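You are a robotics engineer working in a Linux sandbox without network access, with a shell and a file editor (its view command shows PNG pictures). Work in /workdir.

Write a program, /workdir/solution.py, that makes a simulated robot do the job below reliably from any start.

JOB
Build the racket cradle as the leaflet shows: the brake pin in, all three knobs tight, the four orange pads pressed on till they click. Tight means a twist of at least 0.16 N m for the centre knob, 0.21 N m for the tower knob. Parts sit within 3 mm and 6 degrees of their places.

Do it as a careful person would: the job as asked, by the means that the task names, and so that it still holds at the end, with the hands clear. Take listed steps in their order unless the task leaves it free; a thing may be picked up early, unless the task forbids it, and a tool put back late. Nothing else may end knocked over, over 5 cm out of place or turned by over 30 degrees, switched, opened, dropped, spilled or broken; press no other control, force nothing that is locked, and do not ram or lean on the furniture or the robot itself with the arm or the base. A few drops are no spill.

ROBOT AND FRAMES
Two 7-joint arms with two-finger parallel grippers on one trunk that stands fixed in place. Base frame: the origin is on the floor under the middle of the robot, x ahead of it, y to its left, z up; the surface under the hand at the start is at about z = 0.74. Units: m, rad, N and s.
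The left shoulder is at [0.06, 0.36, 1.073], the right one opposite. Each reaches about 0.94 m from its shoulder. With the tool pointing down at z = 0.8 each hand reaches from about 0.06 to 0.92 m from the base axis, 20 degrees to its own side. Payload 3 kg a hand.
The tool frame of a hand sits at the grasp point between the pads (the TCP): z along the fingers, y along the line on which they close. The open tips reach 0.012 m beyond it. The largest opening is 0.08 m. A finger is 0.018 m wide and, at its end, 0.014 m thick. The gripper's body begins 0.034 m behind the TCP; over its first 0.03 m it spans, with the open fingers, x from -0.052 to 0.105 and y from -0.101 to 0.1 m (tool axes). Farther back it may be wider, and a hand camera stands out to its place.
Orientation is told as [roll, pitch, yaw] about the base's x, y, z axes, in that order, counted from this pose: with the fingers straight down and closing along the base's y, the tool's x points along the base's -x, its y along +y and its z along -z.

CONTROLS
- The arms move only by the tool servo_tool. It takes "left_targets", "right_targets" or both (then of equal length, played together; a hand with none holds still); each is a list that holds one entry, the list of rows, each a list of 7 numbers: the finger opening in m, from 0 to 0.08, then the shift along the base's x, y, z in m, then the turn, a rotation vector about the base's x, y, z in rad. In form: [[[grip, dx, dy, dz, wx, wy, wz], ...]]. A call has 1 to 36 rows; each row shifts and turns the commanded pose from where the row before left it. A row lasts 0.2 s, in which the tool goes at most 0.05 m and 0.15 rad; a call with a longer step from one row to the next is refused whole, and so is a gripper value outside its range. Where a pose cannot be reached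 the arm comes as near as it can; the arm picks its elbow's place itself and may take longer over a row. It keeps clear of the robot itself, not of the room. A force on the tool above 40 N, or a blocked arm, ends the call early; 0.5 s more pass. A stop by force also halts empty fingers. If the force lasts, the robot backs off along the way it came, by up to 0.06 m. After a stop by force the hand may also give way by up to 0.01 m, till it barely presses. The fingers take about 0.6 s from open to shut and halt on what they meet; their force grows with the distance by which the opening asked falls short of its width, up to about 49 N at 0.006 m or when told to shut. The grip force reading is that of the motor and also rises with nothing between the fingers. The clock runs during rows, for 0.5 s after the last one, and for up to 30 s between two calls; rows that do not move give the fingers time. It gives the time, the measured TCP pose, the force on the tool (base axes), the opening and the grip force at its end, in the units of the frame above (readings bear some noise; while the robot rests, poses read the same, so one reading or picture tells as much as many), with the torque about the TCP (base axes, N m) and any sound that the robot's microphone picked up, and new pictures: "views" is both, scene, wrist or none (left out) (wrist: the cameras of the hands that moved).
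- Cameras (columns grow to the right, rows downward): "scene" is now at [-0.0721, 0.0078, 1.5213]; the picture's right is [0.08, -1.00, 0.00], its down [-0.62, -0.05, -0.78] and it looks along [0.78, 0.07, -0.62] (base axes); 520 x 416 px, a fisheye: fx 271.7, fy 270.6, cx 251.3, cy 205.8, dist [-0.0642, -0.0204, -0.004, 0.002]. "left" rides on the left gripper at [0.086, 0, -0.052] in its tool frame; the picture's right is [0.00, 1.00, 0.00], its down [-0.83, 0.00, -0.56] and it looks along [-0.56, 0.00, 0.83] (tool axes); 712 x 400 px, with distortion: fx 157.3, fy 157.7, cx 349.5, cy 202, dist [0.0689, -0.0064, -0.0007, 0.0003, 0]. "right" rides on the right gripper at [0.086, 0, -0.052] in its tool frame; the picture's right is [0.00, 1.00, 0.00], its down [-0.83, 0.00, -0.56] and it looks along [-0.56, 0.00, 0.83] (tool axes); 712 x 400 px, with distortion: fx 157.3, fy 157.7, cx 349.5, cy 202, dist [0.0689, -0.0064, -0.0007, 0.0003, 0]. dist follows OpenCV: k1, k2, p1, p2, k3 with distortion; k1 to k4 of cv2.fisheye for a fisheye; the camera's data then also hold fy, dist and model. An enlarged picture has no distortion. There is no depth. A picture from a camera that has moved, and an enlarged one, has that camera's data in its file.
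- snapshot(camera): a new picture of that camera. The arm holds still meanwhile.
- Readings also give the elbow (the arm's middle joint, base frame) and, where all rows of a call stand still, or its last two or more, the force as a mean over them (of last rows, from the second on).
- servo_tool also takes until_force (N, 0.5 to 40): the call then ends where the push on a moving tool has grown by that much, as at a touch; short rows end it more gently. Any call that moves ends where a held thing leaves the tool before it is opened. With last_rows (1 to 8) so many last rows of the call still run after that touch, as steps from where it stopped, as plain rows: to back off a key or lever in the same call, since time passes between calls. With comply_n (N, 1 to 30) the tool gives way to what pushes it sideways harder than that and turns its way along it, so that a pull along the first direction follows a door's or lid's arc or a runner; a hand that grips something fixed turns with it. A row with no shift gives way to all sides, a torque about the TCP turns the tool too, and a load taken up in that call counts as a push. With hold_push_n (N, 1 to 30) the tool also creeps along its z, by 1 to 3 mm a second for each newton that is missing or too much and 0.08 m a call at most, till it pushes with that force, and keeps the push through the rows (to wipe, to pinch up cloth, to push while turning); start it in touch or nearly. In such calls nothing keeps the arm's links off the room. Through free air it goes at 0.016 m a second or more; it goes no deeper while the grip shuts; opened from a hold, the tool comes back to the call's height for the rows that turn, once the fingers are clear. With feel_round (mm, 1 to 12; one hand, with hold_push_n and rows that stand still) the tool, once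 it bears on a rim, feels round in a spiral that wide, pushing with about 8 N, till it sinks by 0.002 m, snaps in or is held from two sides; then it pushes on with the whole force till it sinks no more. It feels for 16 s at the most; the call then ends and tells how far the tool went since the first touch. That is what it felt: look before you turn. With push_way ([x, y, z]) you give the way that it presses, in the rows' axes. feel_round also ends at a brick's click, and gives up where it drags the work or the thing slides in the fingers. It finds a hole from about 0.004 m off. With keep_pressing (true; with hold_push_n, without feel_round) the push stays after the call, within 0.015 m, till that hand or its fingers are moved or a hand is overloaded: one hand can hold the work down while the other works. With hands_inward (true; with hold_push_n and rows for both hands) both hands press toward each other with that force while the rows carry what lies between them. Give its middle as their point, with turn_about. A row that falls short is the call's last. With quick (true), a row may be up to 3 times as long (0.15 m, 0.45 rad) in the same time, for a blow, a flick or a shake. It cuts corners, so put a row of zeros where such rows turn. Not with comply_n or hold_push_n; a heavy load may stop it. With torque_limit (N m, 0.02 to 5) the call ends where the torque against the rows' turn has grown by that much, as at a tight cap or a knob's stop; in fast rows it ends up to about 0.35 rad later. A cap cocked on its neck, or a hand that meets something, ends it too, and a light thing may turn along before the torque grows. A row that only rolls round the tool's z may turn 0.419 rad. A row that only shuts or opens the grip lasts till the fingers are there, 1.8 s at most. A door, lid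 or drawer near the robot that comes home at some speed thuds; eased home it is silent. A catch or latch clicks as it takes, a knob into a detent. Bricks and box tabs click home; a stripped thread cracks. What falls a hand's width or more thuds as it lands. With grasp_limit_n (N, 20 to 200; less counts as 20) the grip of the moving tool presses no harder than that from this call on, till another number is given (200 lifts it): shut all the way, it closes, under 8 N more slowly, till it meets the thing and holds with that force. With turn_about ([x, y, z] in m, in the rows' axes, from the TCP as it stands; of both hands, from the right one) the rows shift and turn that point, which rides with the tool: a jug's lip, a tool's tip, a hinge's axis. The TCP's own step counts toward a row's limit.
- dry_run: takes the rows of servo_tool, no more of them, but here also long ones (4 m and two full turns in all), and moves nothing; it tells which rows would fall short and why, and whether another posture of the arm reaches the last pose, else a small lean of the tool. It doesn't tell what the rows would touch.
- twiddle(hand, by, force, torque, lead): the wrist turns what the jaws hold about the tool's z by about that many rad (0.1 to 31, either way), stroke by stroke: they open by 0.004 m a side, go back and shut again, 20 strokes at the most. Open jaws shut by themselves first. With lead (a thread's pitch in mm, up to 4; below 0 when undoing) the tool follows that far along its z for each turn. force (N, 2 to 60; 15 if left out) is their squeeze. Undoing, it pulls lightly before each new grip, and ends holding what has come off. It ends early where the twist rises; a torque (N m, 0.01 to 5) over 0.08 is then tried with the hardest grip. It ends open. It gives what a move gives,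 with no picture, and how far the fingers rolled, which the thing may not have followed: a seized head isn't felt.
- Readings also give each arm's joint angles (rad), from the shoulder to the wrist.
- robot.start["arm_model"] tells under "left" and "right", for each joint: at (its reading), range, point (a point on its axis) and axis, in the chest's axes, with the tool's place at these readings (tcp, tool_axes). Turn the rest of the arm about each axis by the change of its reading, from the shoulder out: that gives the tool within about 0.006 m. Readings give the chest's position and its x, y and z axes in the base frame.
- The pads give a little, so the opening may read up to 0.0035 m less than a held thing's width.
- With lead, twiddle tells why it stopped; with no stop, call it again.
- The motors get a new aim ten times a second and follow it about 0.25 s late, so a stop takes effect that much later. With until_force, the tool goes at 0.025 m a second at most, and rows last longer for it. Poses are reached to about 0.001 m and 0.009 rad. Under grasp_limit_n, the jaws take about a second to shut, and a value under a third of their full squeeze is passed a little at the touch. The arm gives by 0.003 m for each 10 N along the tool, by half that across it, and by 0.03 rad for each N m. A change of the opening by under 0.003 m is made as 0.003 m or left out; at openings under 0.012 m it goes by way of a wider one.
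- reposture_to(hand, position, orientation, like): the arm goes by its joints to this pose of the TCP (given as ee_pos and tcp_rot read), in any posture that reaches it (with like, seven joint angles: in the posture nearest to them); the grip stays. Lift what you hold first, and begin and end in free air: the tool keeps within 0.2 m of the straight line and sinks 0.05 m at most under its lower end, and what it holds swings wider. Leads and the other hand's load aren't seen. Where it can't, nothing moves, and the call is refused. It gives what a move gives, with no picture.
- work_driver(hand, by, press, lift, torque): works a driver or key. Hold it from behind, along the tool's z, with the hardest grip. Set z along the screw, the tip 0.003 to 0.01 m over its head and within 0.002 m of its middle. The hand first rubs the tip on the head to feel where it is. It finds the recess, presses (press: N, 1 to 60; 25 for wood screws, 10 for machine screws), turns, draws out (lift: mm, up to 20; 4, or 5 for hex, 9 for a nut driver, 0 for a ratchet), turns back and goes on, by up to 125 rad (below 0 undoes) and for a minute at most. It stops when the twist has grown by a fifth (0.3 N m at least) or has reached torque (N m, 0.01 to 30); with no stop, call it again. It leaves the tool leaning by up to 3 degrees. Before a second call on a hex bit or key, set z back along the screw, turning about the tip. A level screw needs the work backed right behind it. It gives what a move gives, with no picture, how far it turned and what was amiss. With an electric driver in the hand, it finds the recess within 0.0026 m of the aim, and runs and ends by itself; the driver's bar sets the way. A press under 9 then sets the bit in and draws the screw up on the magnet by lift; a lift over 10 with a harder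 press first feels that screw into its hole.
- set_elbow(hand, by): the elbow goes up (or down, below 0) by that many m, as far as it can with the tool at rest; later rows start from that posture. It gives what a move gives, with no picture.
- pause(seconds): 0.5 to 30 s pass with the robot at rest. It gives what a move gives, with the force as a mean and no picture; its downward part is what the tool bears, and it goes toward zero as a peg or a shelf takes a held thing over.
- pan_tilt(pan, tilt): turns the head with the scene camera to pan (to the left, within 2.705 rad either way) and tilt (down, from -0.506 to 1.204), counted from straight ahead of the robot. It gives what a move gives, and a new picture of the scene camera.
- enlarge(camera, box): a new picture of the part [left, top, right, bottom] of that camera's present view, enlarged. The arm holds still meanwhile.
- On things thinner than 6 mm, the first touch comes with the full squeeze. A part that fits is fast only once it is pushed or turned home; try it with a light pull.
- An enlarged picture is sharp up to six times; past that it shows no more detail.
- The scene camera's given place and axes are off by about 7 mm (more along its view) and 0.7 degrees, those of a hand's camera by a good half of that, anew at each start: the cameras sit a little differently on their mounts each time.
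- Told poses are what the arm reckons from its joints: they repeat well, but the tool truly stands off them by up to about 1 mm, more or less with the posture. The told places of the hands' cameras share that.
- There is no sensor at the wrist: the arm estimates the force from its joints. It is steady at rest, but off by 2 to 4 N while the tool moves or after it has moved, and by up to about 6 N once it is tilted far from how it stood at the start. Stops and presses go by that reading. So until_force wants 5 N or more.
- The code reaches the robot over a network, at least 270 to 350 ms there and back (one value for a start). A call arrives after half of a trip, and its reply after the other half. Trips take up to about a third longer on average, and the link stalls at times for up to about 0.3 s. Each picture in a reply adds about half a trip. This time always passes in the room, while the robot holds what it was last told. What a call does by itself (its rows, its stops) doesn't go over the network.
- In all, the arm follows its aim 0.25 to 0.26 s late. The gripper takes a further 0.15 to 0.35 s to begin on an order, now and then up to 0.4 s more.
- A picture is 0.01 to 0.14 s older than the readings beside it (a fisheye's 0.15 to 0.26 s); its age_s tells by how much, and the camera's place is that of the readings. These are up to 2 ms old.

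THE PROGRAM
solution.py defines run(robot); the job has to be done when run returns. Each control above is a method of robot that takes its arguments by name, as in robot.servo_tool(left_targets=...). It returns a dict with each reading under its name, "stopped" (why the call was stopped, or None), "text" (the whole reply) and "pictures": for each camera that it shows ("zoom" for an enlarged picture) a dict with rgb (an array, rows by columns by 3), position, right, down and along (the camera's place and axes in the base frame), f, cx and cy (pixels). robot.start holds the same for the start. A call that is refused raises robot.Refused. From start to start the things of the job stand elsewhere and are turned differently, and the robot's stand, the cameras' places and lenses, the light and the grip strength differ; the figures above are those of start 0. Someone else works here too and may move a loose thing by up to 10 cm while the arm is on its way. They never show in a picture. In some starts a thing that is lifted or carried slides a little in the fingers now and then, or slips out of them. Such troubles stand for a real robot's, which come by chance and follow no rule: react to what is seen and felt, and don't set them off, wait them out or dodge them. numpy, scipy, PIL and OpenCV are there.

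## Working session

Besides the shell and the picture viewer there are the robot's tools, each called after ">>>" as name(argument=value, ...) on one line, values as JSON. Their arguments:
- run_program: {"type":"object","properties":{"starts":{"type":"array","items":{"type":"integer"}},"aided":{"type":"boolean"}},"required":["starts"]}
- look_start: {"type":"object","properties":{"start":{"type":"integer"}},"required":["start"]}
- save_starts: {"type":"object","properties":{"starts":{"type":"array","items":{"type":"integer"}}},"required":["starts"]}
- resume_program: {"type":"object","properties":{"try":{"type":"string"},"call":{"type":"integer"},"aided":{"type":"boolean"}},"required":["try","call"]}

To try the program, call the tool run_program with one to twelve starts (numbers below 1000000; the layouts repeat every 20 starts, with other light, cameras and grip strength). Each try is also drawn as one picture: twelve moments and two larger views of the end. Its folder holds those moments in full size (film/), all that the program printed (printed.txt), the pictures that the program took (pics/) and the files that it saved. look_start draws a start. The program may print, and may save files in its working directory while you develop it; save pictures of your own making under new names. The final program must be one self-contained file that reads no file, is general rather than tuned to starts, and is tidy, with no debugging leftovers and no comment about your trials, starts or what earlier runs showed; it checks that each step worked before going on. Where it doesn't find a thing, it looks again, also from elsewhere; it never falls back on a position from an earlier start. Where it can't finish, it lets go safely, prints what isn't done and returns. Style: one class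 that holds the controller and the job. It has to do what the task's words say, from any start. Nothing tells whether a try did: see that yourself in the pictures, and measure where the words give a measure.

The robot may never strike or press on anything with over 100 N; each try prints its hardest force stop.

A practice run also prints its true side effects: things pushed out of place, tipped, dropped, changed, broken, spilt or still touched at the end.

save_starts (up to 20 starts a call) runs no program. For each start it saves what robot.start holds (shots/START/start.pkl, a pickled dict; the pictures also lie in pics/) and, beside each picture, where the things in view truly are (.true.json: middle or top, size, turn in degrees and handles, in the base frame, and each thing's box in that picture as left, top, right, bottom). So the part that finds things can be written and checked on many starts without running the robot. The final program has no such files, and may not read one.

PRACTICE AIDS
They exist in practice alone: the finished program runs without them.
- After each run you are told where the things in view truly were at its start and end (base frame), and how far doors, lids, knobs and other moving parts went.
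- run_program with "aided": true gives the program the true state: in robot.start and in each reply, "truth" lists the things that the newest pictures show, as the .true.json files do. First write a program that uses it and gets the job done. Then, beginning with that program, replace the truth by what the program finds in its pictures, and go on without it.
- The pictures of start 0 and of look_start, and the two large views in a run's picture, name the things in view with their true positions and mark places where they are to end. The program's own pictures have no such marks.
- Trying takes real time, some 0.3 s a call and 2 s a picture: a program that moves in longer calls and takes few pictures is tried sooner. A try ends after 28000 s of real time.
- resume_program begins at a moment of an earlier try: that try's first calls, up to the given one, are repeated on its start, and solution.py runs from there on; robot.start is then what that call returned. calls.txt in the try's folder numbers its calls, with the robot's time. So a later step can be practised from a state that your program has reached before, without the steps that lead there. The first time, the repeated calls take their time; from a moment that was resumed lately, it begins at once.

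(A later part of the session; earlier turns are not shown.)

```bash
cd /workdir && sed -n 1,420p src/f_job.py
```

```text
# ---------------------------------------------------------------------------------- the controller

HOMES = {'left': frame((330, 445, 1120), tool_axes(-QUARTER_TURN)), 'right': frame((300, -580, 1120), FINGERS_DOWN)}
SURE = 0.4
LONGEST_STRETCH = 714.0
TIGHT = 0.4


class CradleBuilder:
    """Holds what is known of the table, moves the arms and builds the cradle.

    A step that goes wrong raises RuntimeError; it is then tried afresh from a new look.
    """

    def __init__(self, robot):
        self.robot = robot
        self.readings = dict(robot.start)
        self.things = []
        self.bounds = np.array([(150, -900), (FAR, 900)])
        self.left, self.right = self.hands = [self.new_hand(name) for name in HOMES]
        self.busy = None
        self.base = None
        self.lost_at = None

    def new_hand(self, name):
        start = self.robot.start
        hand = Record(name=name, chain=arm_chain(start['arm_model'][name], start), opening=80.0, held=None, grasp=None,
                      held_width=0.0, room=80.0, mount=np.eye(4), tint=TABLE_TINT, home=HOMES[name])
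        picture = start['pictures'][name]
        hand.camera = inverse(self.tool(hand)) @ view_of(picture, np.eye(4)).told
        hand.lens = Record(f=picture['f'], axis=np.array([picture['cx'], picture['cy']]), bend=picture['dist'][:2],
                           size=np.array(picture['rgb'].shape[1::-1]))
        return hand

    # Readings and plain moves

    def call(self, control, **arguments):
        reply = getattr(self.robot, control)(**arguments)
        self.readings.update(reply)
        return reply

    def tool(self, hand):
        axes = Rotation.from_euler('xyz', self.readings[f'{hand.name}_tcp_rot']).as_matrix() @ FINGERS_DOWN
        return frame(np.array(self.readings[f'{hand.name}_ee_pos']) * 1000, axes)

    def joints(self, hand):
        return np.array(self.readings[f'{hand.name}_joint angles'])

    def width(self, hand):
        return self.readings[f'{hand.name}_gripper_width'] * 1000

    def play(self, hand, poses, **options):
        """Moves the tool through the poses, one to a row, and returns the last reply."""
        poses = [self.tool(hand), *poses]
        rows = [np.r_[hand.opening / 1000, (b - a)[:3, 3] / 1000, rotvec(b[:3, :3] @ a[:3, :3].T)].tolist()
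                for a, b in zip(poses, poses[1:])]
        for first in range(0, len(rows), 36):
            reply = self.call('servo_tool', **{f'{hand.name}_targets': [rows[first:first + 36]]}, **options)
            self.check_hold(hand)
            if reply['stopped']:
                break
        return reply

    def move(self, hand, goal, step=20.0):
        """Moves straight through free air, unless the hand is as good as there."""
        miss = goal - self.tool(hand)
        if norm(miss[:3, 3]) > 2.5 or np.abs(miss[:3, :3]).max() > 0.02:
            self.arrive(hand, goal, self.play(hand, poses_between(self.tool(hand), goal, step)))

    def swing_to(self, hand, goal, joints):
        """Goes to the goal by the joints, and ends with the elbow up."""
        angles = Rotation.from_matrix(goal[:3, :3] @ FINGERS_DOWN).as_euler('xyz')
        try:
            reply = self.call('reposture_to', hand=hand.name, position=(goal[:3, 3] / 1000).tolist(),
                              orientation=angles.tolist(), like=joints.tolist())
        except self.robot.Refused as refusal:
            raise RuntimeError(f'the {hand.name} arm cannot change its posture: {refusal}') from None
        self.check_hold(hand)
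        self.arrive(hand, goal, reply)

    def arrive(self, hand, goal, reply):
        if reply['stopped'] or norm((goal - self.tool(hand))[:3, 3]) > 15:
            raise RuntimeError(f'the {hand.name} arm stopped: {reply["stopped"] or "it fell short"}')

    def feel_down(self, hand, goal, force=7.0, step=4.0):
        """Moves toward the goal until something is met, and tells how far above it the tool stopped."""
        self.play(hand, poses_between(self.tool(hand), goal, step=step), until_force=force)
        return self.tool(hand)[2, 3] - goal[2, 3]

    def lift(self, hand, by):
        self.move(hand, shifted(self.tool(hand), by * UP), step=12)

    def jaws(self, hand, opening):
        hand.opening = float(opening)
        self.play(hand, [self.tool(hand)])

    def check_hold(self, hand):
        """If the part has left the fingers, notes where it has to be looked for."""
        if hand.held and self.width(hand) < hand.held_width - 6:
            part, hand.held = hand.held, None
            self.lost_at = self.tool(hand)[:3, 3]
            raise RuntimeError(f'the {part.kind} slipped out of the fingers')

    # Ways through the room

    def ground(self, margin, heights=None):
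        """The heights that a hand has to stay above."""
        return widened(height_map(self.things) if heights is None else heights, margin)

    def has_room(self, hand, posture, ground):
        """Tells whether the arm keeps off the table's things, the left wall, both shoulders and the other hand's home."""
        links = link_points(posture)
        x, y, z = np.vstack([links, apply(posture.tool, HAND_CORNERS)]).T
        wall = y > np.where(x < 200, 485, self.bounds[1, 1] - 20)
        shoulders = (np.hypot(x - 60, np.abs(y) - 360) < 105) & (z < 1150)
        other = (z > 1085) & (x < 450) & (y < -450 if hand is self.left else y > 365)
        return not (wall | shoulders | other).any() and overlap(ground, links) < 10

    def reaches(self, hand, tool, ground):
        posture = elbow_up(hand.chain, tool)
        return bool(posture) and self.has_room(hand, posture, ground)

    def outline_points(self, hand):
        if hand.held:
            return np.vstack([hand_points(self.width(hand)), apply(hand.grasp, hand.held.shape.skin)])
        return hand_points(self.width(hand), hand.opening)

    def legs(self, hand, stops, ground):
        """The postures from stop to stop, or None.

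        The first and the last leg are straight; those between go by the joints where the elbow would drift outward.
        """
        legs, joints = [], self.joints(hand)
        for index, (start, stop) in enumerate(zip([self.tool(hand), *stops], stops)):
            postures = follow(hand.chain, joints, poses_between(start, stop, 50, 0.25))
            clear = postures and (index == 0 or all(self.has_room(hand, posture, ground) for posture in postures))
            by_joints = 0 < index < len(stops) - 1 and not (clear and abs(postures[-1].joints[2]) < 0.35)
            if by_joints:
                end = elbow_up(hand.chain, stop, 0.08)
                count = end and int(np.abs(end.joints - joints).max() / 0.04) + 2
                postures = end and [posture_of(hand.chain, between) for between in np.linspace(joints, end.joints, count)]
                clear = end and all(self.has_room(hand, posture, ground) for posture in postures[count // 4::3])
            if not clear:
                return None
            joints = postures[-1].joints
            legs.append(Record(stop=stop, postures=postures, by_joints=by_joints))
        return legs

    def route(self, hand, goal):
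        """The lowest way to the goal: up, then across and round in some order, then down."""
        a, b, points, ground = self.tool(hand), goal, self.outline_points(hand), self.ground(10)
        middle = (a[:3, 3] + b[:3, 3]) / 4 + np.r_[hand.chain.points[1, :2] + (450, 0), min(a[2, 3], b[2, 3])] / 2
        ways = [[a, b], [a, frame(b[:3, 3], a[:3, :3]), b], [a, frame(a[:3, 3], b[:3, :3]), b],
                [a, frame(middle, a[:3, :3]), frame(middle, b[:3, :3]), b], [a, frame(middle, FINGERS_DOWN), b]]
        levels = [8 + max(pose[2, 3] + overlap(ground, apply(pose, points)) for p, q in zip([a, *way], way)
                          for pose in poses_between(p, q, 12, 0.1)) for way in ways]
        for extra, index in itertools.product((0, 70), np.argsort(levels + 25 * np.arange(len(ways)))):
            level = levels[index] + extra
            for _ in range(4):
                legs = self.legs(hand, [raised(stop, level) for stop in ways[index]] + [goal], ground)
                if not legs:
                    break
                lack = max([overlap(ground, apply(posture.tool, points)) + 8
                            for leg in legs if leg.by_joints for posture in leg.postures], default=0)
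                if lack < 1:
                    return legs
                level = max(level, min(a[2, 3], b[2, 3])) + lack + 4
        raise RuntimeError(f'the {hand.name} arm finds no way')

    def travel(self, hand, goal):
        """Takes the hand, and what it holds, over everything on the table to the goal."""
        if self.busy not in (None, hand):
            self.park(self.busy)
        self.busy = hand
        for leg in self.route(hand, goal):
            if leg.by_joints:
                self.swing_to(hand, leg.stop, leg.postures[-1].joints)
            else:
                self.move(hand, leg.stop, 25 if leg.stop is goal or hand.held else 48)
        if not hand.held and abs(self.width(hand) - hand.opening) > 2.5:
            self.jaws(hand, hand.opening)

    def park(self, hand):
        self.busy = hand
        self.travel(hand, hand.home)
        self.busy = None

    # Looking

    def picture(self, hand, point=None, radius=None):
        """An enlarged picture of the ball around a point, or of all that the hand's camera sees."""
        lens, tool = hand.lens, self.tool(hand)
        middle, half = lens.size / 2, lens.size / 2
        if point is not None:
            local = apply(inverse(tool @ hand.camera @ hand.mount), point + radius * np.r_[np.eye(3)[:2], -np.eye(3)[:2],
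                                                                                           [0.5 * UP, -0.5 * UP]])
            flat = np.clip(local[:, :2] / np.maximum(local[:, 2:], 5), -2, 2)
            square = np.minimum(norm(flat) ** 2, 5)[:, None]
            pixels = flat * (1 + lens.bend[0] * square + lens.bend[1] * square ** 2) * lens.f + lens.axis
            pixels = np.clip(pixels, 0, lens.size)
            half = half * np.clip((np.ptp(pixels, axis=0) / lens.size).max(), 1 / 6, 1)
            middle = np.clip((pixels.min(0) + pixels.max(0)) / 2, half, lens.size - half)
        corners = [round(float(edge)) for edge in (*(middle - half), *(middle + half))]
        view = view_of(self.call('enlarge', camera=hand.name, box=corners)['pictures']['zoom'], hand.mount)
        view.masks = colour_masks(view, hand.tint)
        view.screens = [Record(kind='hand', shape=hand_shape(self.width(hand)), pose=tool)]
        if hand.held:
            hand.held.pose = tool @ hand.grasp
            view.screens.append(hand.held)
        return view

    def look(self, hand, point, offset, radius):
        """Takes a picture of the ball around a point, with the camera as near to the offset from it as the arm allows."""
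        ground, points, now = self.ground(10), self.outline_points(hand), self.tool(hand)
        inward = unit((hand.chain.points[1] + (400, 0, 0) - point) * (1, 1, 0))
        yaws = np.r_[np.arctan2(-now[1, 0], -now[0, 0]), np.arange(-12, 12) * np.pi / 12]
        options = []
        for yaw, tilt, back in itertools.product(yaws, (0, 0.3, -0.3), (0, 50, 110, 180, 260)):
            axes, eye = tool_axes(yaw, tilt), point + offset + back * inward
            tool = frame(eye - axes @ hand.camera[:3, 3], axes)
            across, down, along = (point - eye) @ axes @ hand.camera[:3, :3]
            high = np.arctan2(down, along) - np.arctan2(radius, norm(point - eye)) * 0.75
            if abs(across) < along and down < 0.15 * along and stretch(hand.chain, tool) < LONGEST_STRETCH:
                turn = np.arccos(np.clip((np.trace(now[:3, :3].T @ axes) - 1) / 2, -1, 1))
                cost = 0.3 * turn + 2 * abs(tilt) + back / 50 + 8 * max(0, -0.9 - high) + self.effort(hand, tool)
                options.append((cost, tool))
        best = (np.inf, None)
        for cost, tool in sorted(options, key=lambda option: option[0])[:150]:
            rise = max(0, 12 + overlap(ground, apply(tool, points))) if cost < best[0] else BLOCKED
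            if rise < 250 and cost + rise / 60 < best[0] and self.reaches(hand, shifted(tool, rise * UP), ground):
                best = (cost + rise / 60, shifted(tool, rise * UP))
        if best[1] is None:
            raise RuntimeError(f'the {hand.name} hand finds no place to look from')
        self.travel(hand, best[1])
        return self.picture(hand, point, radius)

    def hand_near(self, point):
        return min(self.hands, key=lambda hand: norm((point - hand.chain.points[1])[:2]) - 120 * (hand is self.busy))

    def of(self, kind):
        return [thing for thing in self.things if thing.kind == kind]

    def loose(self, kind=None):
        return [thing for thing in self.things if thing.kind in PARTS and not thing.carrier and kind in (None, thing.kind)]

    def without(self, *gone):
        return [thing for thing in self.things if not any(thing is other for other in gone)]

    def notice(self, view, wanted=PARTS):
        """Follows the loose parts that the view shows, and looks for those that are not where they were."""
        for thing in self.loose():
            others = self.without(thing)
            if shown_share(view, thing, others) > 0.75:
                trial = copied(thing)
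                refine([view], trial, [4, 4, 0.4, 0.003, 0.003, 0.1], reaches_for(view, trial, 3), others)
                thing.score = rate([view], trial, others)
                thing.pose = trial.pose if thing.score > SURE else thing.pose
        for least, kind in itertools.product((0.62, SURE), PARTS):
            doubtful = [thing for thing in self.loose(kind) if thing.score < SURE]
            if len(self.of(kind)) - len(doubtful) < SHAPES[kind].count and (kind in wanted or least > SURE):
                known = self.without(*(thing for thing in self.loose() if thing.score < SURE))
                self.things += detect(view, kind, known, self.bounds + [[-20], [20]], least)
                ranked = sorted(self.loose(kind), key=lambda thing: thing.score)
                self.things = self.without(*ranked[:max(0, len(self.of(kind)) - SHAPES[kind].count)])

    def overlook(self, point, offset=(-70, 0, 390), wanted=PARTS):
        view = self.look(self.hand_near(point), np.r_[point[:2], TABLE + 10], np.array(offset), 215)
        self.notice(view, wanted)
        return view

    def search(self, kind):
        """Looks for the missing parts of a kind, where one was lost and on the trays; for the last one, everywhere."""
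        middle = centre(self.base)
        places = [self.lost_at] + [centre(tray) for tray in self.things if tray.kind in TRAYS]
        places += [middle + (x, y, 0) for y in (0, -280, 280, -560, 520) for x in (-60, 220)]
        looks = itertools.product([(-70, 0, 340), (0, 110, 260), (0, -110, 260)], places)
        for index, (offset, place) in enumerate([*looks, (None, None)]):
            doubtful = sum(thing.score < SURE for thing in self.loose(kind))
            if len(self.of(kind)) - doubtful == SHAPES[kind].count or index > 2 and len(self.loose(kind)) > doubtful:
                return
            if offset and (place[:2] > self.bounds[0] - 50).all() and (place[:2] < self.bounds[1]).all():
                self.overlook(place, offset, [kind])
        raise LookupError(f'no {kind} is to be seen on the table')

    def inspect(self, hand, part):
        """Measures a loose part in two close views; a part of its kind nearby stands in if it has been moved."""
        kind, radius, point = part.kind, part.shape.radius, centre(part)
        height = max(150, 1.3 * radius + 40) * UP
        lying = 0.8 < lean(part.pose) < 2.4
        side = 75 * unit(part.pose[:3, 2] * (1, 1, 0)) if lying else 45 * unit(self.tool(hand)[:3, 1] * (1, 1, 0))
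        views = [self.look(hand, point, height + side, radius + 60)]
        self.notice(views[0], [kind])
        others = self.without(part)
        rivals = [copied(part)] + detect(views[0], kind, others, point[:2] + [[-radius - 15], [radius + 15]], 0.25)
        slide(views[0], rivals[0], 10, others)
        views.append(self.look(hand, point, height - side, radius + 60))
        best = max(rivals, key=lambda rival: settle(views, rival, others))
        if kind == 'pad':
            find_hole_end(views, best)
            settle(views, best, others, 1.5)
        self.things = others
        if best.score < 0.3:
            self.lost_at = point
            self.notice(views[1], [kind])
            raise RuntimeError(f'the {kind} is not where it was')
        part.pose, part.score = best.pose, max(best.score, SURE + 0.05)
        self.things.append(part)

    def survey(self):
        """Finds the table, what stands on it and the parts, and calibrates both cameras."""
        views = []
        for hand, place in ((self.right, (400, -300, 1110)), (self.left, (400, 200, 1110))):
            self.travel(hand, frame(place, FINGERS_DOWN))
            views.append(self.picture(hand))
        self.base = self.find_fixture('base', views, self.bounds)
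        self.lost_at = middle = centre(self.base)
        self.bounds = table_bounds(views, self.base)
        for hand, view in zip((self.right, self.left), views):
            hand.tint = table_tint(view, self.bounds + [[20], [-20]])
            view.masks = colour_masks(view, hand.tint)
        trays = [self.find_fixture(kind, views, np.where(keep, self.bounds, middle[1]))
                 for kind, keep in zip(TRAYS, ([[1, 0], [1, 1]], [[1, 1], [1, 0]]))]
        view = self.look(self.left, middle + (150, 0, -30), np.array([-150, 0, 400]), 330)
        self.things += detect(view, 'bar', self.things, self.bounds, 0.5)[:1]
        self.things += find_leaflet(view, self.things, self.bounds)[:1]
        for hand, tray in zip(self.hands, trays):
            self.calibrate(hand, tray)
        for thing in self.of('bar') + self.of('leaflet'):
            seen = project(view, thing.pose[:3, 3])
            corrected = copied(view, pose=view.told @ self.left.mount)
            thing.pose = frame(on_level(corrected, seen, TABLE), thing.pose[:3, :3])

    def find_fixture(self, kind, views, bounds):
        """Takes the best match in the views; while there is none, looks from further places."""
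        views = list(views)
        for place in [(560, 100, 1110), (560, -250, 1110), (560, 380, 1110), None]:
            found = [thing for view in views for thing in detect(view, kind, self.without(*self.of(kind)), bounds, 0.35)]
            if found:
                self.things.append(max(found, key=lambda thing: thing.score))
                return self.things[-1]
            if place:
                hand = self.hand_near(np.array(place))
                self.travel(hand, frame(place, FINGERS_DOWN))
                views = [self.picture(hand)]
        raise LookupError(f'the {kind} is not to be seen')

    def calibrate(self, hand, tray):
        """Finds how the camera sits on the hand from the parts on a tray, seen with the hand turned several ways."""
        wanted = [kind for kind in PARTS if (kind in ('arm', 'support')) == (hand is self.left) and kind != 'bar']
        first = self.look(hand, centre(tray), np.array([-70, 0, 390]), 215)
        hand.tint = table_tint(first, self.bounds + [[20], [-20]])
        first.masks = colour_masks(first, hand.tint)
        settle([first], tray, self.things, 10)
        self.notice(first, wanted)
        marks = [thing for thing in self.loose() if thing.kind in wanted and thing.score > 0.5 and lean(thing.pose) < 0.1]
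        for mark in marks:
            mark.pose = resting(mark.shape, rot(0, 0, heading(mark.pose)), centre(mark), self.things)
        middle, ground, views = np.r_[min(centre(tray)[0], 720), centre(tray)[1], TABLE], self.ground(10), [first]
        for x, y, yaw in ((-60, 0, -1.7), (-25, -45, 0), (85, 45, 0), (0, 0, 1.7), (-70, 0, 1.9)):
            pose = frame(middle + (x, y, 160), tool_axes(yaw))
            if self.reaches(hand, pose, ground):
                self.travel(hand, pose)
                views.append(self.picture(hand, middle, 135))
        sightings = [sighting(view, mark, self.things) for view in views for mark in marks]
        hand.mount = fit_mount([seen for seen in sightings if seen], marks, hand.mount)
        first.pose = first.told @ hand.mount
        settle([first], tray, self.things, 8)
        self.notice(first, wanted)

    # Planning

    def plan(self, part, seats, slack, holds=None, others=None, grips=None):
        """The cheapest way for one hand to take the part to one of the seats, or None.

        The hand may let go up to slack mm above the seat where it has no room further down.
        """
        heights = height_map(self.without(part) if others is None else others)
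        grips = grips or grips_of(part, holds or HOLDS[part.kind], heights)
        if not grips:
            return None
        takes = np.array([grip.tool for grip in grips])
        puts = seats[None] @ (inverse(part.pose) @ takes)[:, None]
        awkward = np.array([[grip.cost] for grip in grips]) + 0.6 * slant(puts) ** 2 + 2 * np.maximum(-puts[..., 2, 0] - 0.3, 0)
        costs = np.array([awkward + self.effort(hand, puts) + self.effort(hand, takes)[:, None] + 0.4 * (hand is not self.busy)
                          for hand in self.hands])
        grounds = [self.ground(margin, heights) for margin in (5, 2)]
        known = {}

        def room(side, tool, grip, least):
            """How far the hand must stay above the pose, and what that costs; None if it can't get there."""
            key = side, grip.opening, grip.width, least, (np.round(tool, 2) + 0).tobytes()
            if key not in known:
                points = apply(tool, hand_points(grip.opening, grip.width))
                rises = [max(0, 1.2 + overlap(ground, points)) for ground in grounds]
                cost, rise = min((0.6 * index + 0.08 * rise + BLOCKED * (rise > least), rise) for index, rise in enumerate(rises))
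                fits = cost < BLOCKED and self.reaches(self.hands[side], shifted(tool, rise * UP), grounds[0])
                known[key] = (cost, rise) if fits else None
            return known[key]

        best = None
        for index in np.argsort(costs, axis=None)[:4000]:
            side, which, seat = np.unravel_index(index, costs.shape)
            cost, grip = costs[side, which, seat], grips[which]
            if cost > (best.cost - 0.05 if best else BLOCKED) or len(known) > 500:
                break
            end = room(side, puts[which, seat], grip, slack)
            if end and (not best or cost + end[0] < best.cost) and room(side, grip.tool, grip, 2):
                best = Record(cost=cost + end[0], hand=self.hands[side], grip=grip, seat=seats[seat], early=end[1])
        return best

    @staticmethod
    def effort(hand, tools):
        """A cost for poses far out or with the camera turned away from the shoulder; huge where out of reach."""
        reach = stretch(hand.chain, tools)
        facing = (unit((hand.chain.points[1] - tools[..., :3, 3])[..., :2]) * unit(tools[..., :2, 0])).sum(-1)
        barred = (reach > LONGEST_STRETCH) | (slant(tools) > 1.65)
        return np.maximum(reach - 660, 0) / 60 + 0.15 * np.arccos(np.clip(facing, -1, 1)) + 2 * BLOCKED * barred

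    def free_spots(self, part, toward):
        """Clear, level places between the trays, the best for a stop on the way to a point first."""
```

```bash
cd /workdir && sed -n 420,800p src/f_job.py
```

```text
        """Clear, level places between the trays, the best for a stop on the way to a point first."""
        heights = height_map(self.without(part))
        room = min(part.shape.radius, 100) + 22
        level = (widened(heights, room) + widened(-heights, room) < 1) & (heights < TABLE + 10)
        spots = np.argwhere(level[::10, ::10]) * 10 * CELL + MAP_CORNER
        sides = sorted(centre(tray)[1] for tray in self.things if tray.kind in TRAYS)
        spots = spots[(spots[:, 0] > max(self.bounds[0, 0] + room + 20, 290)) & (spots[:, 1] > sides[0] - 80)
                      & (spots[:, 1] < sides[1] + 80)]
        far = np.max([norm(spots - hand.chain.points[1, :2]) for hand in self.hands], 0)
        costs = norm(spots - centre(part)[:2]) + 0.5 * norm(spots - toward[:2]) + 4 * np.maximum(far - 740, 0)
        chosen = []
        for spot in spots[np.argsort(costs)]:
            if len(chosen) < 9 and all(norm(spot - other) > 70 for other in chosen):
                chosen.append(spot)
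        return chosen

    def stopover(self, part, seats):
        """A plan that puts the part down on the table where it can be taken better, or at least more upright."""
        shape, others = part.shape, self.without(part)
        grips = grips_of(part, HOLDS[part.kind], height_map(others))
        roll = rot(0, 0, np.arctan2(*part.pose[2, :2]) if is_round(part.kind) and 0.25 < lean(part.pose) < 2.9 else 0)
        turns = likenesses(part.kind)[:, :3, :3]
        rests = [(rest, period) for rest, period in shape.rests if part.kind != 'pin' or abs(rest[2, 2]) < 0.01]
        for (rest, period), spot in itertools.product(rests if grips else [], self.free_spots(part, seats[0, :3, 3])):
            for yaw in np.arange(0, max(period, 0.1), np.pi / 6):
                axes = rot(0, 0, yaw) @ rest
                for tips in ([(0, 0, 0)], 0.27 * np.r_[np.eye(3)[:2], -np.eye(3)[:2]]):
                    places = np.array([resting(shape, axes @ rot(*tip) @ roll @ turn, spot, others)
                                       for tip in tips for turn in turns])
                    plan = self.plan(part, places, 2, others=others, grips=grips)
                    if plan:
                        break
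                there = copied(part, pose=resting(shape, axes, spot, others))
                if plan and (lean(there.pose) < lean(part.pose) - 0.8
                             or self.plan(there, seats, FITS[part.kind][2], others=others)):
                    return plan
        return None

    # Handling

    def take(self, part, plan):
        """Grips the part as planned, after a last look at it from between the fingers."""
        hand, grip = plan.hand, plan.grip
        hand.opening = grip.opening
        lead = max(55, 10 + overlap(self.ground(6), apply(grip.tool, hand_points(grip.opening))))
        self.travel(hand, shifted(grip.tool, lead * UP))
        view, others, seen = self.picture(hand, centre(part), part.shape.radius + 15), self.without(part), copied(part)
        slide(view, seen, 6, others)
        refine([view], seen, [2, 2, 0.5, 0.001, 0.001, 0.001], reaches_for(view, seen, 1.5), others)
        if shown_share(view, seen, others) > 0.3 and agreement(view, seen, others) < 0.25:
            part.score = 0.0
            raise RuntimeError(f'the {part.kind} has moved')
        goal = shifted(grip.tool, (centre(seen) - centre(part)) * (1, 1, 0))
        part.pose = shifted(part.pose, goal[:3, 3] - grip.tool[:3, 3])
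        if self.feel_down(hand, shifted(goal, 10 * UP), step=5) > 2.5 or self.feel_down(hand, goal, step=2.5) > 2.5:
            self.lift(hand, 50)
            raise RuntimeError(f'the fingers met something above the {part.kind}')
        self.jaws(hand, 0)
        if abs(self.width(hand) + 1.5 - grip.width) > 4:
            self.jaws(hand, grip.opening)
            self.lift(hand, 50)
            raise RuntimeError(f'the fingers missed the {part.kind}')
        grasp = inverse(self.tool(hand)) @ part.pose
        line = grasp[:3, :3] @ part.pose[:3, :3].T @ goal[:3, 1]
        grasp = turned(grasp, swing(line, Y), apply(grasp, grip.point))
        hand.grasp = shifted(grasp, -apply(grasp, grip.point)[1] * Y)
        hand.held, hand.held_width, hand.room = part, self.width(hand), grip.opening
        self.things = others

    def let_go(self, hand, away=45):
        """Opens the fingers and lifts them clear; the part is taken to stay where it was held."""
        part, hand.held = hand.held, None
        part.pose = self.tool(hand) @ hand.grasp
        self.things.append(part)
        self.jaws(hand, hand.room)
        self.lift(hand, away)
        return part

    def measure_grasp(self, hand):
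        """Finds how the part sits in the fingers now; it may have slid or swung about the line between the pads."""
        part, tool = hand.held, self.tool(hand)
        view = self.picture(hand, apply(tool @ hand.grasp, part.shape.middle), min(part.shape.radius + 8, 110))
        view.screens = view.screens[:1]
        trials = [(0, 0, 0, 0)] + [(0.06, x, z, turn) for x, z, turn in
                                   [(0, 4, 0), (0, 8, 0), (4, 0, 0), (-4, 0, 0), (0, -4, 0), (0, 0, 0.12), (0, 0, -0.12),
                                    (0, 0, 0.3), (0, 0, -0.3)]]
        best, best_score = part.pose, 0.3
        for handicap, x, z, turn in trials:
            trial = copied(part, pose=tool @ shifted(turned(hand.grasp, turn * Y, np.zeros(3)), (x, 0, z)), carrier=hand)
            doubt = [3, 0.5, 3, 0.02, 0.1, 0.02] if handicap else [1, 0.4, 1, 0.01, 0.03, 0.01]
            refine([view], trial, doubt, reaches_for(view, trial, 2.5 if handicap else 1.5), axes=tool[:3, :3])
            score = agreement(view, trial, []) - handicap
            if score > best_score:
                best, best_score = trial.pose, score
            if best_score > 0.62:
                break
        hand.grasp = inverse(tool) @ best

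    def put_down(self, part, plan):
        """Takes the part to a place on the table."""
        hand = plan.hand
        self.take(part, plan)
        self.lift(hand, 15)
        self.travel(hand, shifted(plan.seat @ inverse(hand.grasp), 30 * UP))
        self.measure_grasp(hand)
        self.set_down(hand, shifted(plan.seat, plan.early * UP))

    def set_down(self, hand, pose):
        goal = pose @ inverse(hand.grasp)
        floor = overlap(self.ground(2), apply(goal, hand_points(hand.room, hand.held_width)))
        self.feel_down(hand, shifted(goal, max(8, floor + 1) * UP), step=5)
        self.feel_down(hand, shifted(goal, max(-1, floor + 0.5) * UP), force=6, step=1.5)
        self.let_go(hand)

    def carry_along(self, thing, pose):
        """Gives a thing of the cradle a new pose, and moves all that sits on it."""
        for other in self.things:
            if other.carrier is thing:
                self.carry_along(other, pose @ inverse(thing.pose) @ other.pose)
        thing.pose = pose

    def track(self, view, thing, doubt):
        """Measures a thing of the cradle anew, if the view bears it out."""
        others, trial = self.without(thing), copied(thing)
        height, tilt = (0.5, 0.01) if thing.kind == 'arm' else (0.02, 2e-4)
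        if doubt > 3:
            slide(view, trial, 2 * doubt, others)
        refine([view], trial, [doubt, doubt, height, tilt, tilt, doubt / 120], reaches_for(view, trial, doubt + 1), others)
        seen = agreement(view, trial, others) > 0.35
        if seen:
            self.carry_along(thing, trial.pose)
        return seen

    def find_cradle(self, hand):
        """Measures the base and the bar on it from above; if they have been moved, finds them again."""
        for offset in ((-40, 0, 260), (-70, 0, 390), (-50, 190, 300), (-50, -190, 300)):
            view = self.look(hand, centre(self.base), np.array(offset), 0.75 * offset[2])
            if not self.track(view, self.base, 6):
                found = detect(view, 'base', self.loose(), self.bounds, 0.3)
                if not found:
                    continue
                self.carry_along(self.base, found[0].pose)
            for bar in self.of('bar'):
                if bar.carrier:
                    self.track(view, bar, 5)
            return
        raise LookupError('the base is not to be seen')

    def insert(self, hand, carrier, seat):
        """Lowers the held part onto its rod or into its hole and lets go; the seat is given in the carrier's frame."""
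        entry, short, slack = FITS[hand.held.kind]

        def above(height):
            return shifted(carrier.pose @ seat @ inverse(hand.grasp), height * UP)

        self.aim_at(hand, carrier, shifted(carrier.pose @ seat, entry * UP)[:3, 3], above(entry + 25))
        for _ in range(3):
            self.travel(hand, above(entry + 22))
            self.measure_grasp(hand)
            blocked = overlap(self.ground(2), apply(above(0), hand_points(hand.room, hand.held_width))) + 1
            if blocked > short + slack + 4 or not self.reaches(hand, above(short), self.ground(2)):
                raise RuntimeError(f'the {hand.held.kind} has slid too far in the fingers')
            end = max(blocked, short - 2)
            self.move(hand, above(entry + 14), step=6)
            self.feel_down(hand, above(entry + 5), step=3)
            left = self.feel_down(hand, above(end), step=2) + end
            if left > max(end, short) + 3:
                self.play(hand, [self.tool(hand)] * 2, hold_push_n=8, feel_round=4, push_way=[0, 0, -1])
                left = self.tool(hand)[2, 3] - above(0)[2, 3]
                if end + 3 < left < entry - 3:
                    left = self.feel_down(hand, shifted(self.tool(hand), (end - left) * UP), force=10, step=2) + end
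            if left <= max(end, short) + 3:
                part = self.let_go(hand, max(20, entry - 10))
                part.carrier = carrier
                return part
            self.lift(hand, entry + 15 - left)
            self.aim_at(hand, carrier, shifted(carrier.pose @ seat, entry * UP)[:3, 3], above(entry + 25))
        raise RuntimeError(f'the {hand.held.kind} does not go on')

    def aim_at(self, hand, carrier, point, hover):
        """Measures the carrier with the hand as it will stand over the point, but drawn aside so that the point shows."""
        ground, points = self.ground(10), self.outline_points(hand)
        back, aside = unit(cross(hover[:3, 1], UP)), unit(hover[:3, 1] * (1, 1, 0))
        screens = [Record(shape=hand_shape(self.width(hand)), pose=np.eye(4)), copied(hand.held, pose=hand.grasp)]
        options = []
        for by, side, up in itertools.product((65, 30, 0, -40), (0, -45, 45, -90, 90), (15, 60)):
            pose = shifted(hover, by * back + side * aside + up * UP)
            pose = shifted(pose, np.clip(10 + overlap(ground, apply(pose, points)), 0, 100) * UP)
            view = Record(**vars(hand.lens), pose=pose @ hand.camera,
                          screens=[copied(screen, pose=pose @ screen.pose) for screen in screens])
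            shown = apply(carrier.pose, visible_edges(view, carrier, self.things)[:, :3])
            way = unit(point - view.pose[:3, 3])
            worth = np.exp(-norm(shown - point) / 40).sum() * (way @ view.pose[:3, 2] > 0.78) * way[2] ** 2
            options.append((-worth / (1 + norm((pose - hover)[:3, 3]) / 150), pose))
        pose = next((pose for _, pose in sorted(options, key=lambda option: option[0])
                     if self.reaches(hand, pose, ground)), hover)
        for _ in range(2):
            self.travel(hand, pose)
            before = carrier.pose
            if self.track(self.picture(hand, point - 15 * UP, 110 if carrier is self.base else 60), carrier, 2):
                return
            self.find_cradle(hand)
            change = carrier.pose @ inverse(before)
            pose, point = change @ pose, apply(change, point)

    def height_over(self, hand, part, seat):
        """Looks at a part on its rod and tells how far it stands above its seat; None if it isn't there."""
        others, entry = self.without(part), FITS[part.kind][0]
        outward = unit((seat[:3, 3] - centre(self.base) - (1, 0, 0)) * (1, 1, 0))
        for side in (cross(UP, outward), outward, -cross(UP, outward)):
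            view = self.look(hand, apply(seat, part.shape.middle), 130 * UP + 85 * side, max(part.shape.radius + 25, 60))
            self.track(view, part.carrier, 2)
            trials = [copied(part, pose=shifted(seat, height * UP)) for height in np.arange(0, entry + 4, 2.0)]
            best = max(trials, key=lambda trial: edge_support(view, trial, others, 2.0)[0] / len(trial.shape.edges))
            refine([view], best, [0.8, 0.8, 3, 0.02, 0.02, 0.3 if is_round(part.kind) else 0.03],
                   reaches_for(view, best, 2), others)
            if rate([view], best, others) > SURE and norm((best.pose - seat)[:2, 3]) < 3:
                part.pose = best.pose
                return best.pose[2, 3] - seat[2, 3]
        return None

    def from_above(self, point, opening, sweep=(0,)):
        """A hand and an upright pose at a point in which it has room, also when turned by the angles of the sweep."""
        options = []
        for hand in self.hands:
            ground, roomy, outer = self.ground(2), self.ground(6), hand_points(opening)
            for yaw in np.arange(24) * np.pi / 12:
                tools = np.array([frame(point, tool_axes(yaw + angle)) for angle in sweep])
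                points = np.vstack([apply(tool, outer) for tool in tools])
                rise = max(0, overlap(ground, points) + 1)
                cost = rise + max(0, overlap(roomy, points)) / 20 + self.effort(hand, tools).max()
                options.append((cost + (hand is not self.busy), rise, hand, tools, ground))
        for cost, rise, hand, tools, ground in sorted(options, key=lambda option: option[0]):
            if cost < 20 and all(self.reaches(hand, tool, ground) for tool in tools):
                return hand, shifted(tools[0], rise * UP)
        raise RuntimeError('no hand has room there')

    def press(self, top, force):
        """Presses on the top of a part with the shut fingertips; tells whether it clicked."""
        hand, tool = self.from_above(top + 14 * UP, 0)
        hand.opening = 0.0
        self.travel(hand, shifted(tool, 15 * UP))
        self.feel_down(hand, tool, step=4)
        reply = self.play(hand, poses_between(self.tool(hand), shifted(tool, -25 * UP), step=1), until_force=force)
        self.lift(hand, 30)
        return 'click' in reply['text']

    def tighten(self, knob):
        """Runs a knob down its thread until the twist rises."""
        grip = 2 * knob.shape.corners[:, 0].max() + 10
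        hand, tool = self.from_above(apply(knob.pose, (0, 0, 16)), grip, (0, -0.7, -1.4))
        hand.opening = grip
        self.travel(hand, shifted(tool, 25 * UP))
        self.feel_down(hand, shifted(tool, 10 * UP), step=4)
        self.feel_down(hand, tool, step=2.5)
        tight = False
        for _ in range(3):
            reply = self.call('twiddle', hand=hand.name, by=31, force=20, torque=TIGHT, lead=1.5)
            hand.opening = self.width(hand)
            tight = 'torque asked for' in reply['text']
            if tight:
                break
            self.move(hand, frame(self.tool(hand)[:3, 3], tool[:3, :3]))
        self.lift(hand, 25)
        return tight

    # The job

    def fetch(self, kind, carrier, seat):
        """Gets a part of the kind into a hand, held so that it can go to its seat."""
        slack, short = FITS[kind][2], FITS[kind][1]
        for _ in range(6):
            seats = shifted(carrier.pose @ seat, short * UP) @ likenesses(kind)
            self.search(kind)
            parts = [part for part in self.loose(kind) if part.score > SURE]
            plans = [self.plan(part, seats, slack) for part in parts]
            index = min(range(len(parts)), key=lambda i: plans[i].cost if plans[i] else BLOCKED + lean(parts[i].pose))
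            part = parts[index]
            self.inspect(plans[index].hand if plans[index] else self.hand_near(centre(part)), part)
            plan = self.plan(part, seats, slack)
            if plan:
                self.take(part, plan)
                self.lift(plan.hand, 15)
                return plan
            plan = self.stopover(part, seats)
            if not plan:
                raise RuntimeError(f'no way is found to take the {kind}')
            self.put_down(part, plan)
        raise RuntimeError(f'the {kind} could not be brought to hand')

    def mount(self, kind, carrier, place, yaw=0.0):
        """Puts a part on its seat, given in the frame of the thing that carries it, and makes sure that it sits."""
        seat = frame(place, rot(0, 0, yaw))
        for _ in range(8):
            try:
                plan = self.fetch(kind, carrier, seat)
                chosen = inverse(carrier.pose) @ shifted(plan.seat, -FITS[kind][1] * UP)
                part = self.insert(plan.hand, carrier, chosen)
                if self.secure(plan.hand, part, chosen, seat):
                    return part
            except RuntimeError as setback:
                print(f'{kind}: {setback}; trying again')
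                self.recover()
        raise LookupError(f'the {kind} could not be put on')

    def secure(self, hand, part, seat, upright):
        """Checks that a part sits on its seat, and presses or screws it home as its kind needs."""
        fast = part.kind not in ('pad', 'centre knob', 'tower knob')
        for attempt in range(5):
            height = self.height_over(self.busy or hand, part, part.carrier.pose @ seat)
            if height is None:
                self.lost_at, self.things = centre(part), self.without(part)
                return False
            if fast and height < 1.6:
                return True
            if height > FITS[part.kind][0] - 3 or attempt == 4:
                break
            if part.kind.endswith('knob'):
                fast = self.tighten(part)
            else:
                top = apply(part.carrier.pose @ upright, PRESS_POINTS[part.kind]) + height * UP
                self.press(top, 12 + 6 * attempt if part.kind != 'pad' else 25 + 4 * attempt)
                fast = True
        part.carrier, part.score = None, 1.0
        return False

    def recover(self):
        """Puts down what a hand still holds and lifts the hand clear."""
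        for hand in self.hands:
            try:
                if hand.held:
                    part = hand.held
                    part.pose = self.tool(hand) @ hand.grasp
                    spot = self.free_spots(part, centre(self.base))[0]
                    pose = resting(part.shape, part.pose[:3, :3], spot, self.things)
                    self.travel(hand, shifted(pose @ inverse(hand.grasp), 40 * UP))
                    self.set_down(hand, pose)
            except RuntimeError as setback:
                print(setback)

    def steps(self):
        """The leaflet's steps in their order: each names a part, finds what carries it and gives its seat there."""
        def base():
            return self.base

        def bar():
            return self.of('bar')[0]

        steps = [('ring', base, (0, 0, 40), 0), ('bar', base, (0, 0, 49), 0), ('pin', base, (55, 0, 22), 0),
                 ('centre knob', base, (0, 0, 61), 0)]
        for kind, x, z in (('block', 149, 12), ('arm', 160, 62), ('support', 160, 72), ('tower knob', 160, 84)):
            steps += [(kind, bar, (x, 0, z), 0), (kind, bar, (-x, 0, z), HALF_TURN)]
        return steps + [('pad', lambda i=i: self.of('arm')[i], (-66.4, y, 40.6), 0) for i in (0, 1) for y in (-88.5, 88.5)]

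    def build(self):
        steps = self.steps()
        try:
            self.survey()
            steps = steps[sum(bool(thing.carrier) for thing in self.things):]
            self.find_cradle(self.busy)
            while steps:
                kind, carrier, place, yaw = steps[0]
                self.mount(kind, carrier(), place, yaw)
                steps.pop(0)
        except (LookupError, RuntimeError, self.robot.Refused) as trouble:
            print(f'Stopped: {trouble}. Not done: {", ".join(step[0] for step in steps)}.')
            self.recover()
        try:
            if self.busy:
                self.park(self.busy)
        except RuntimeError as setback:
            print(f'The hand could not be drawn back: {setback}')
        if not steps:
            print('The cradle is built.')


def run(robot):
    CradleBuilder(robot).build()
```

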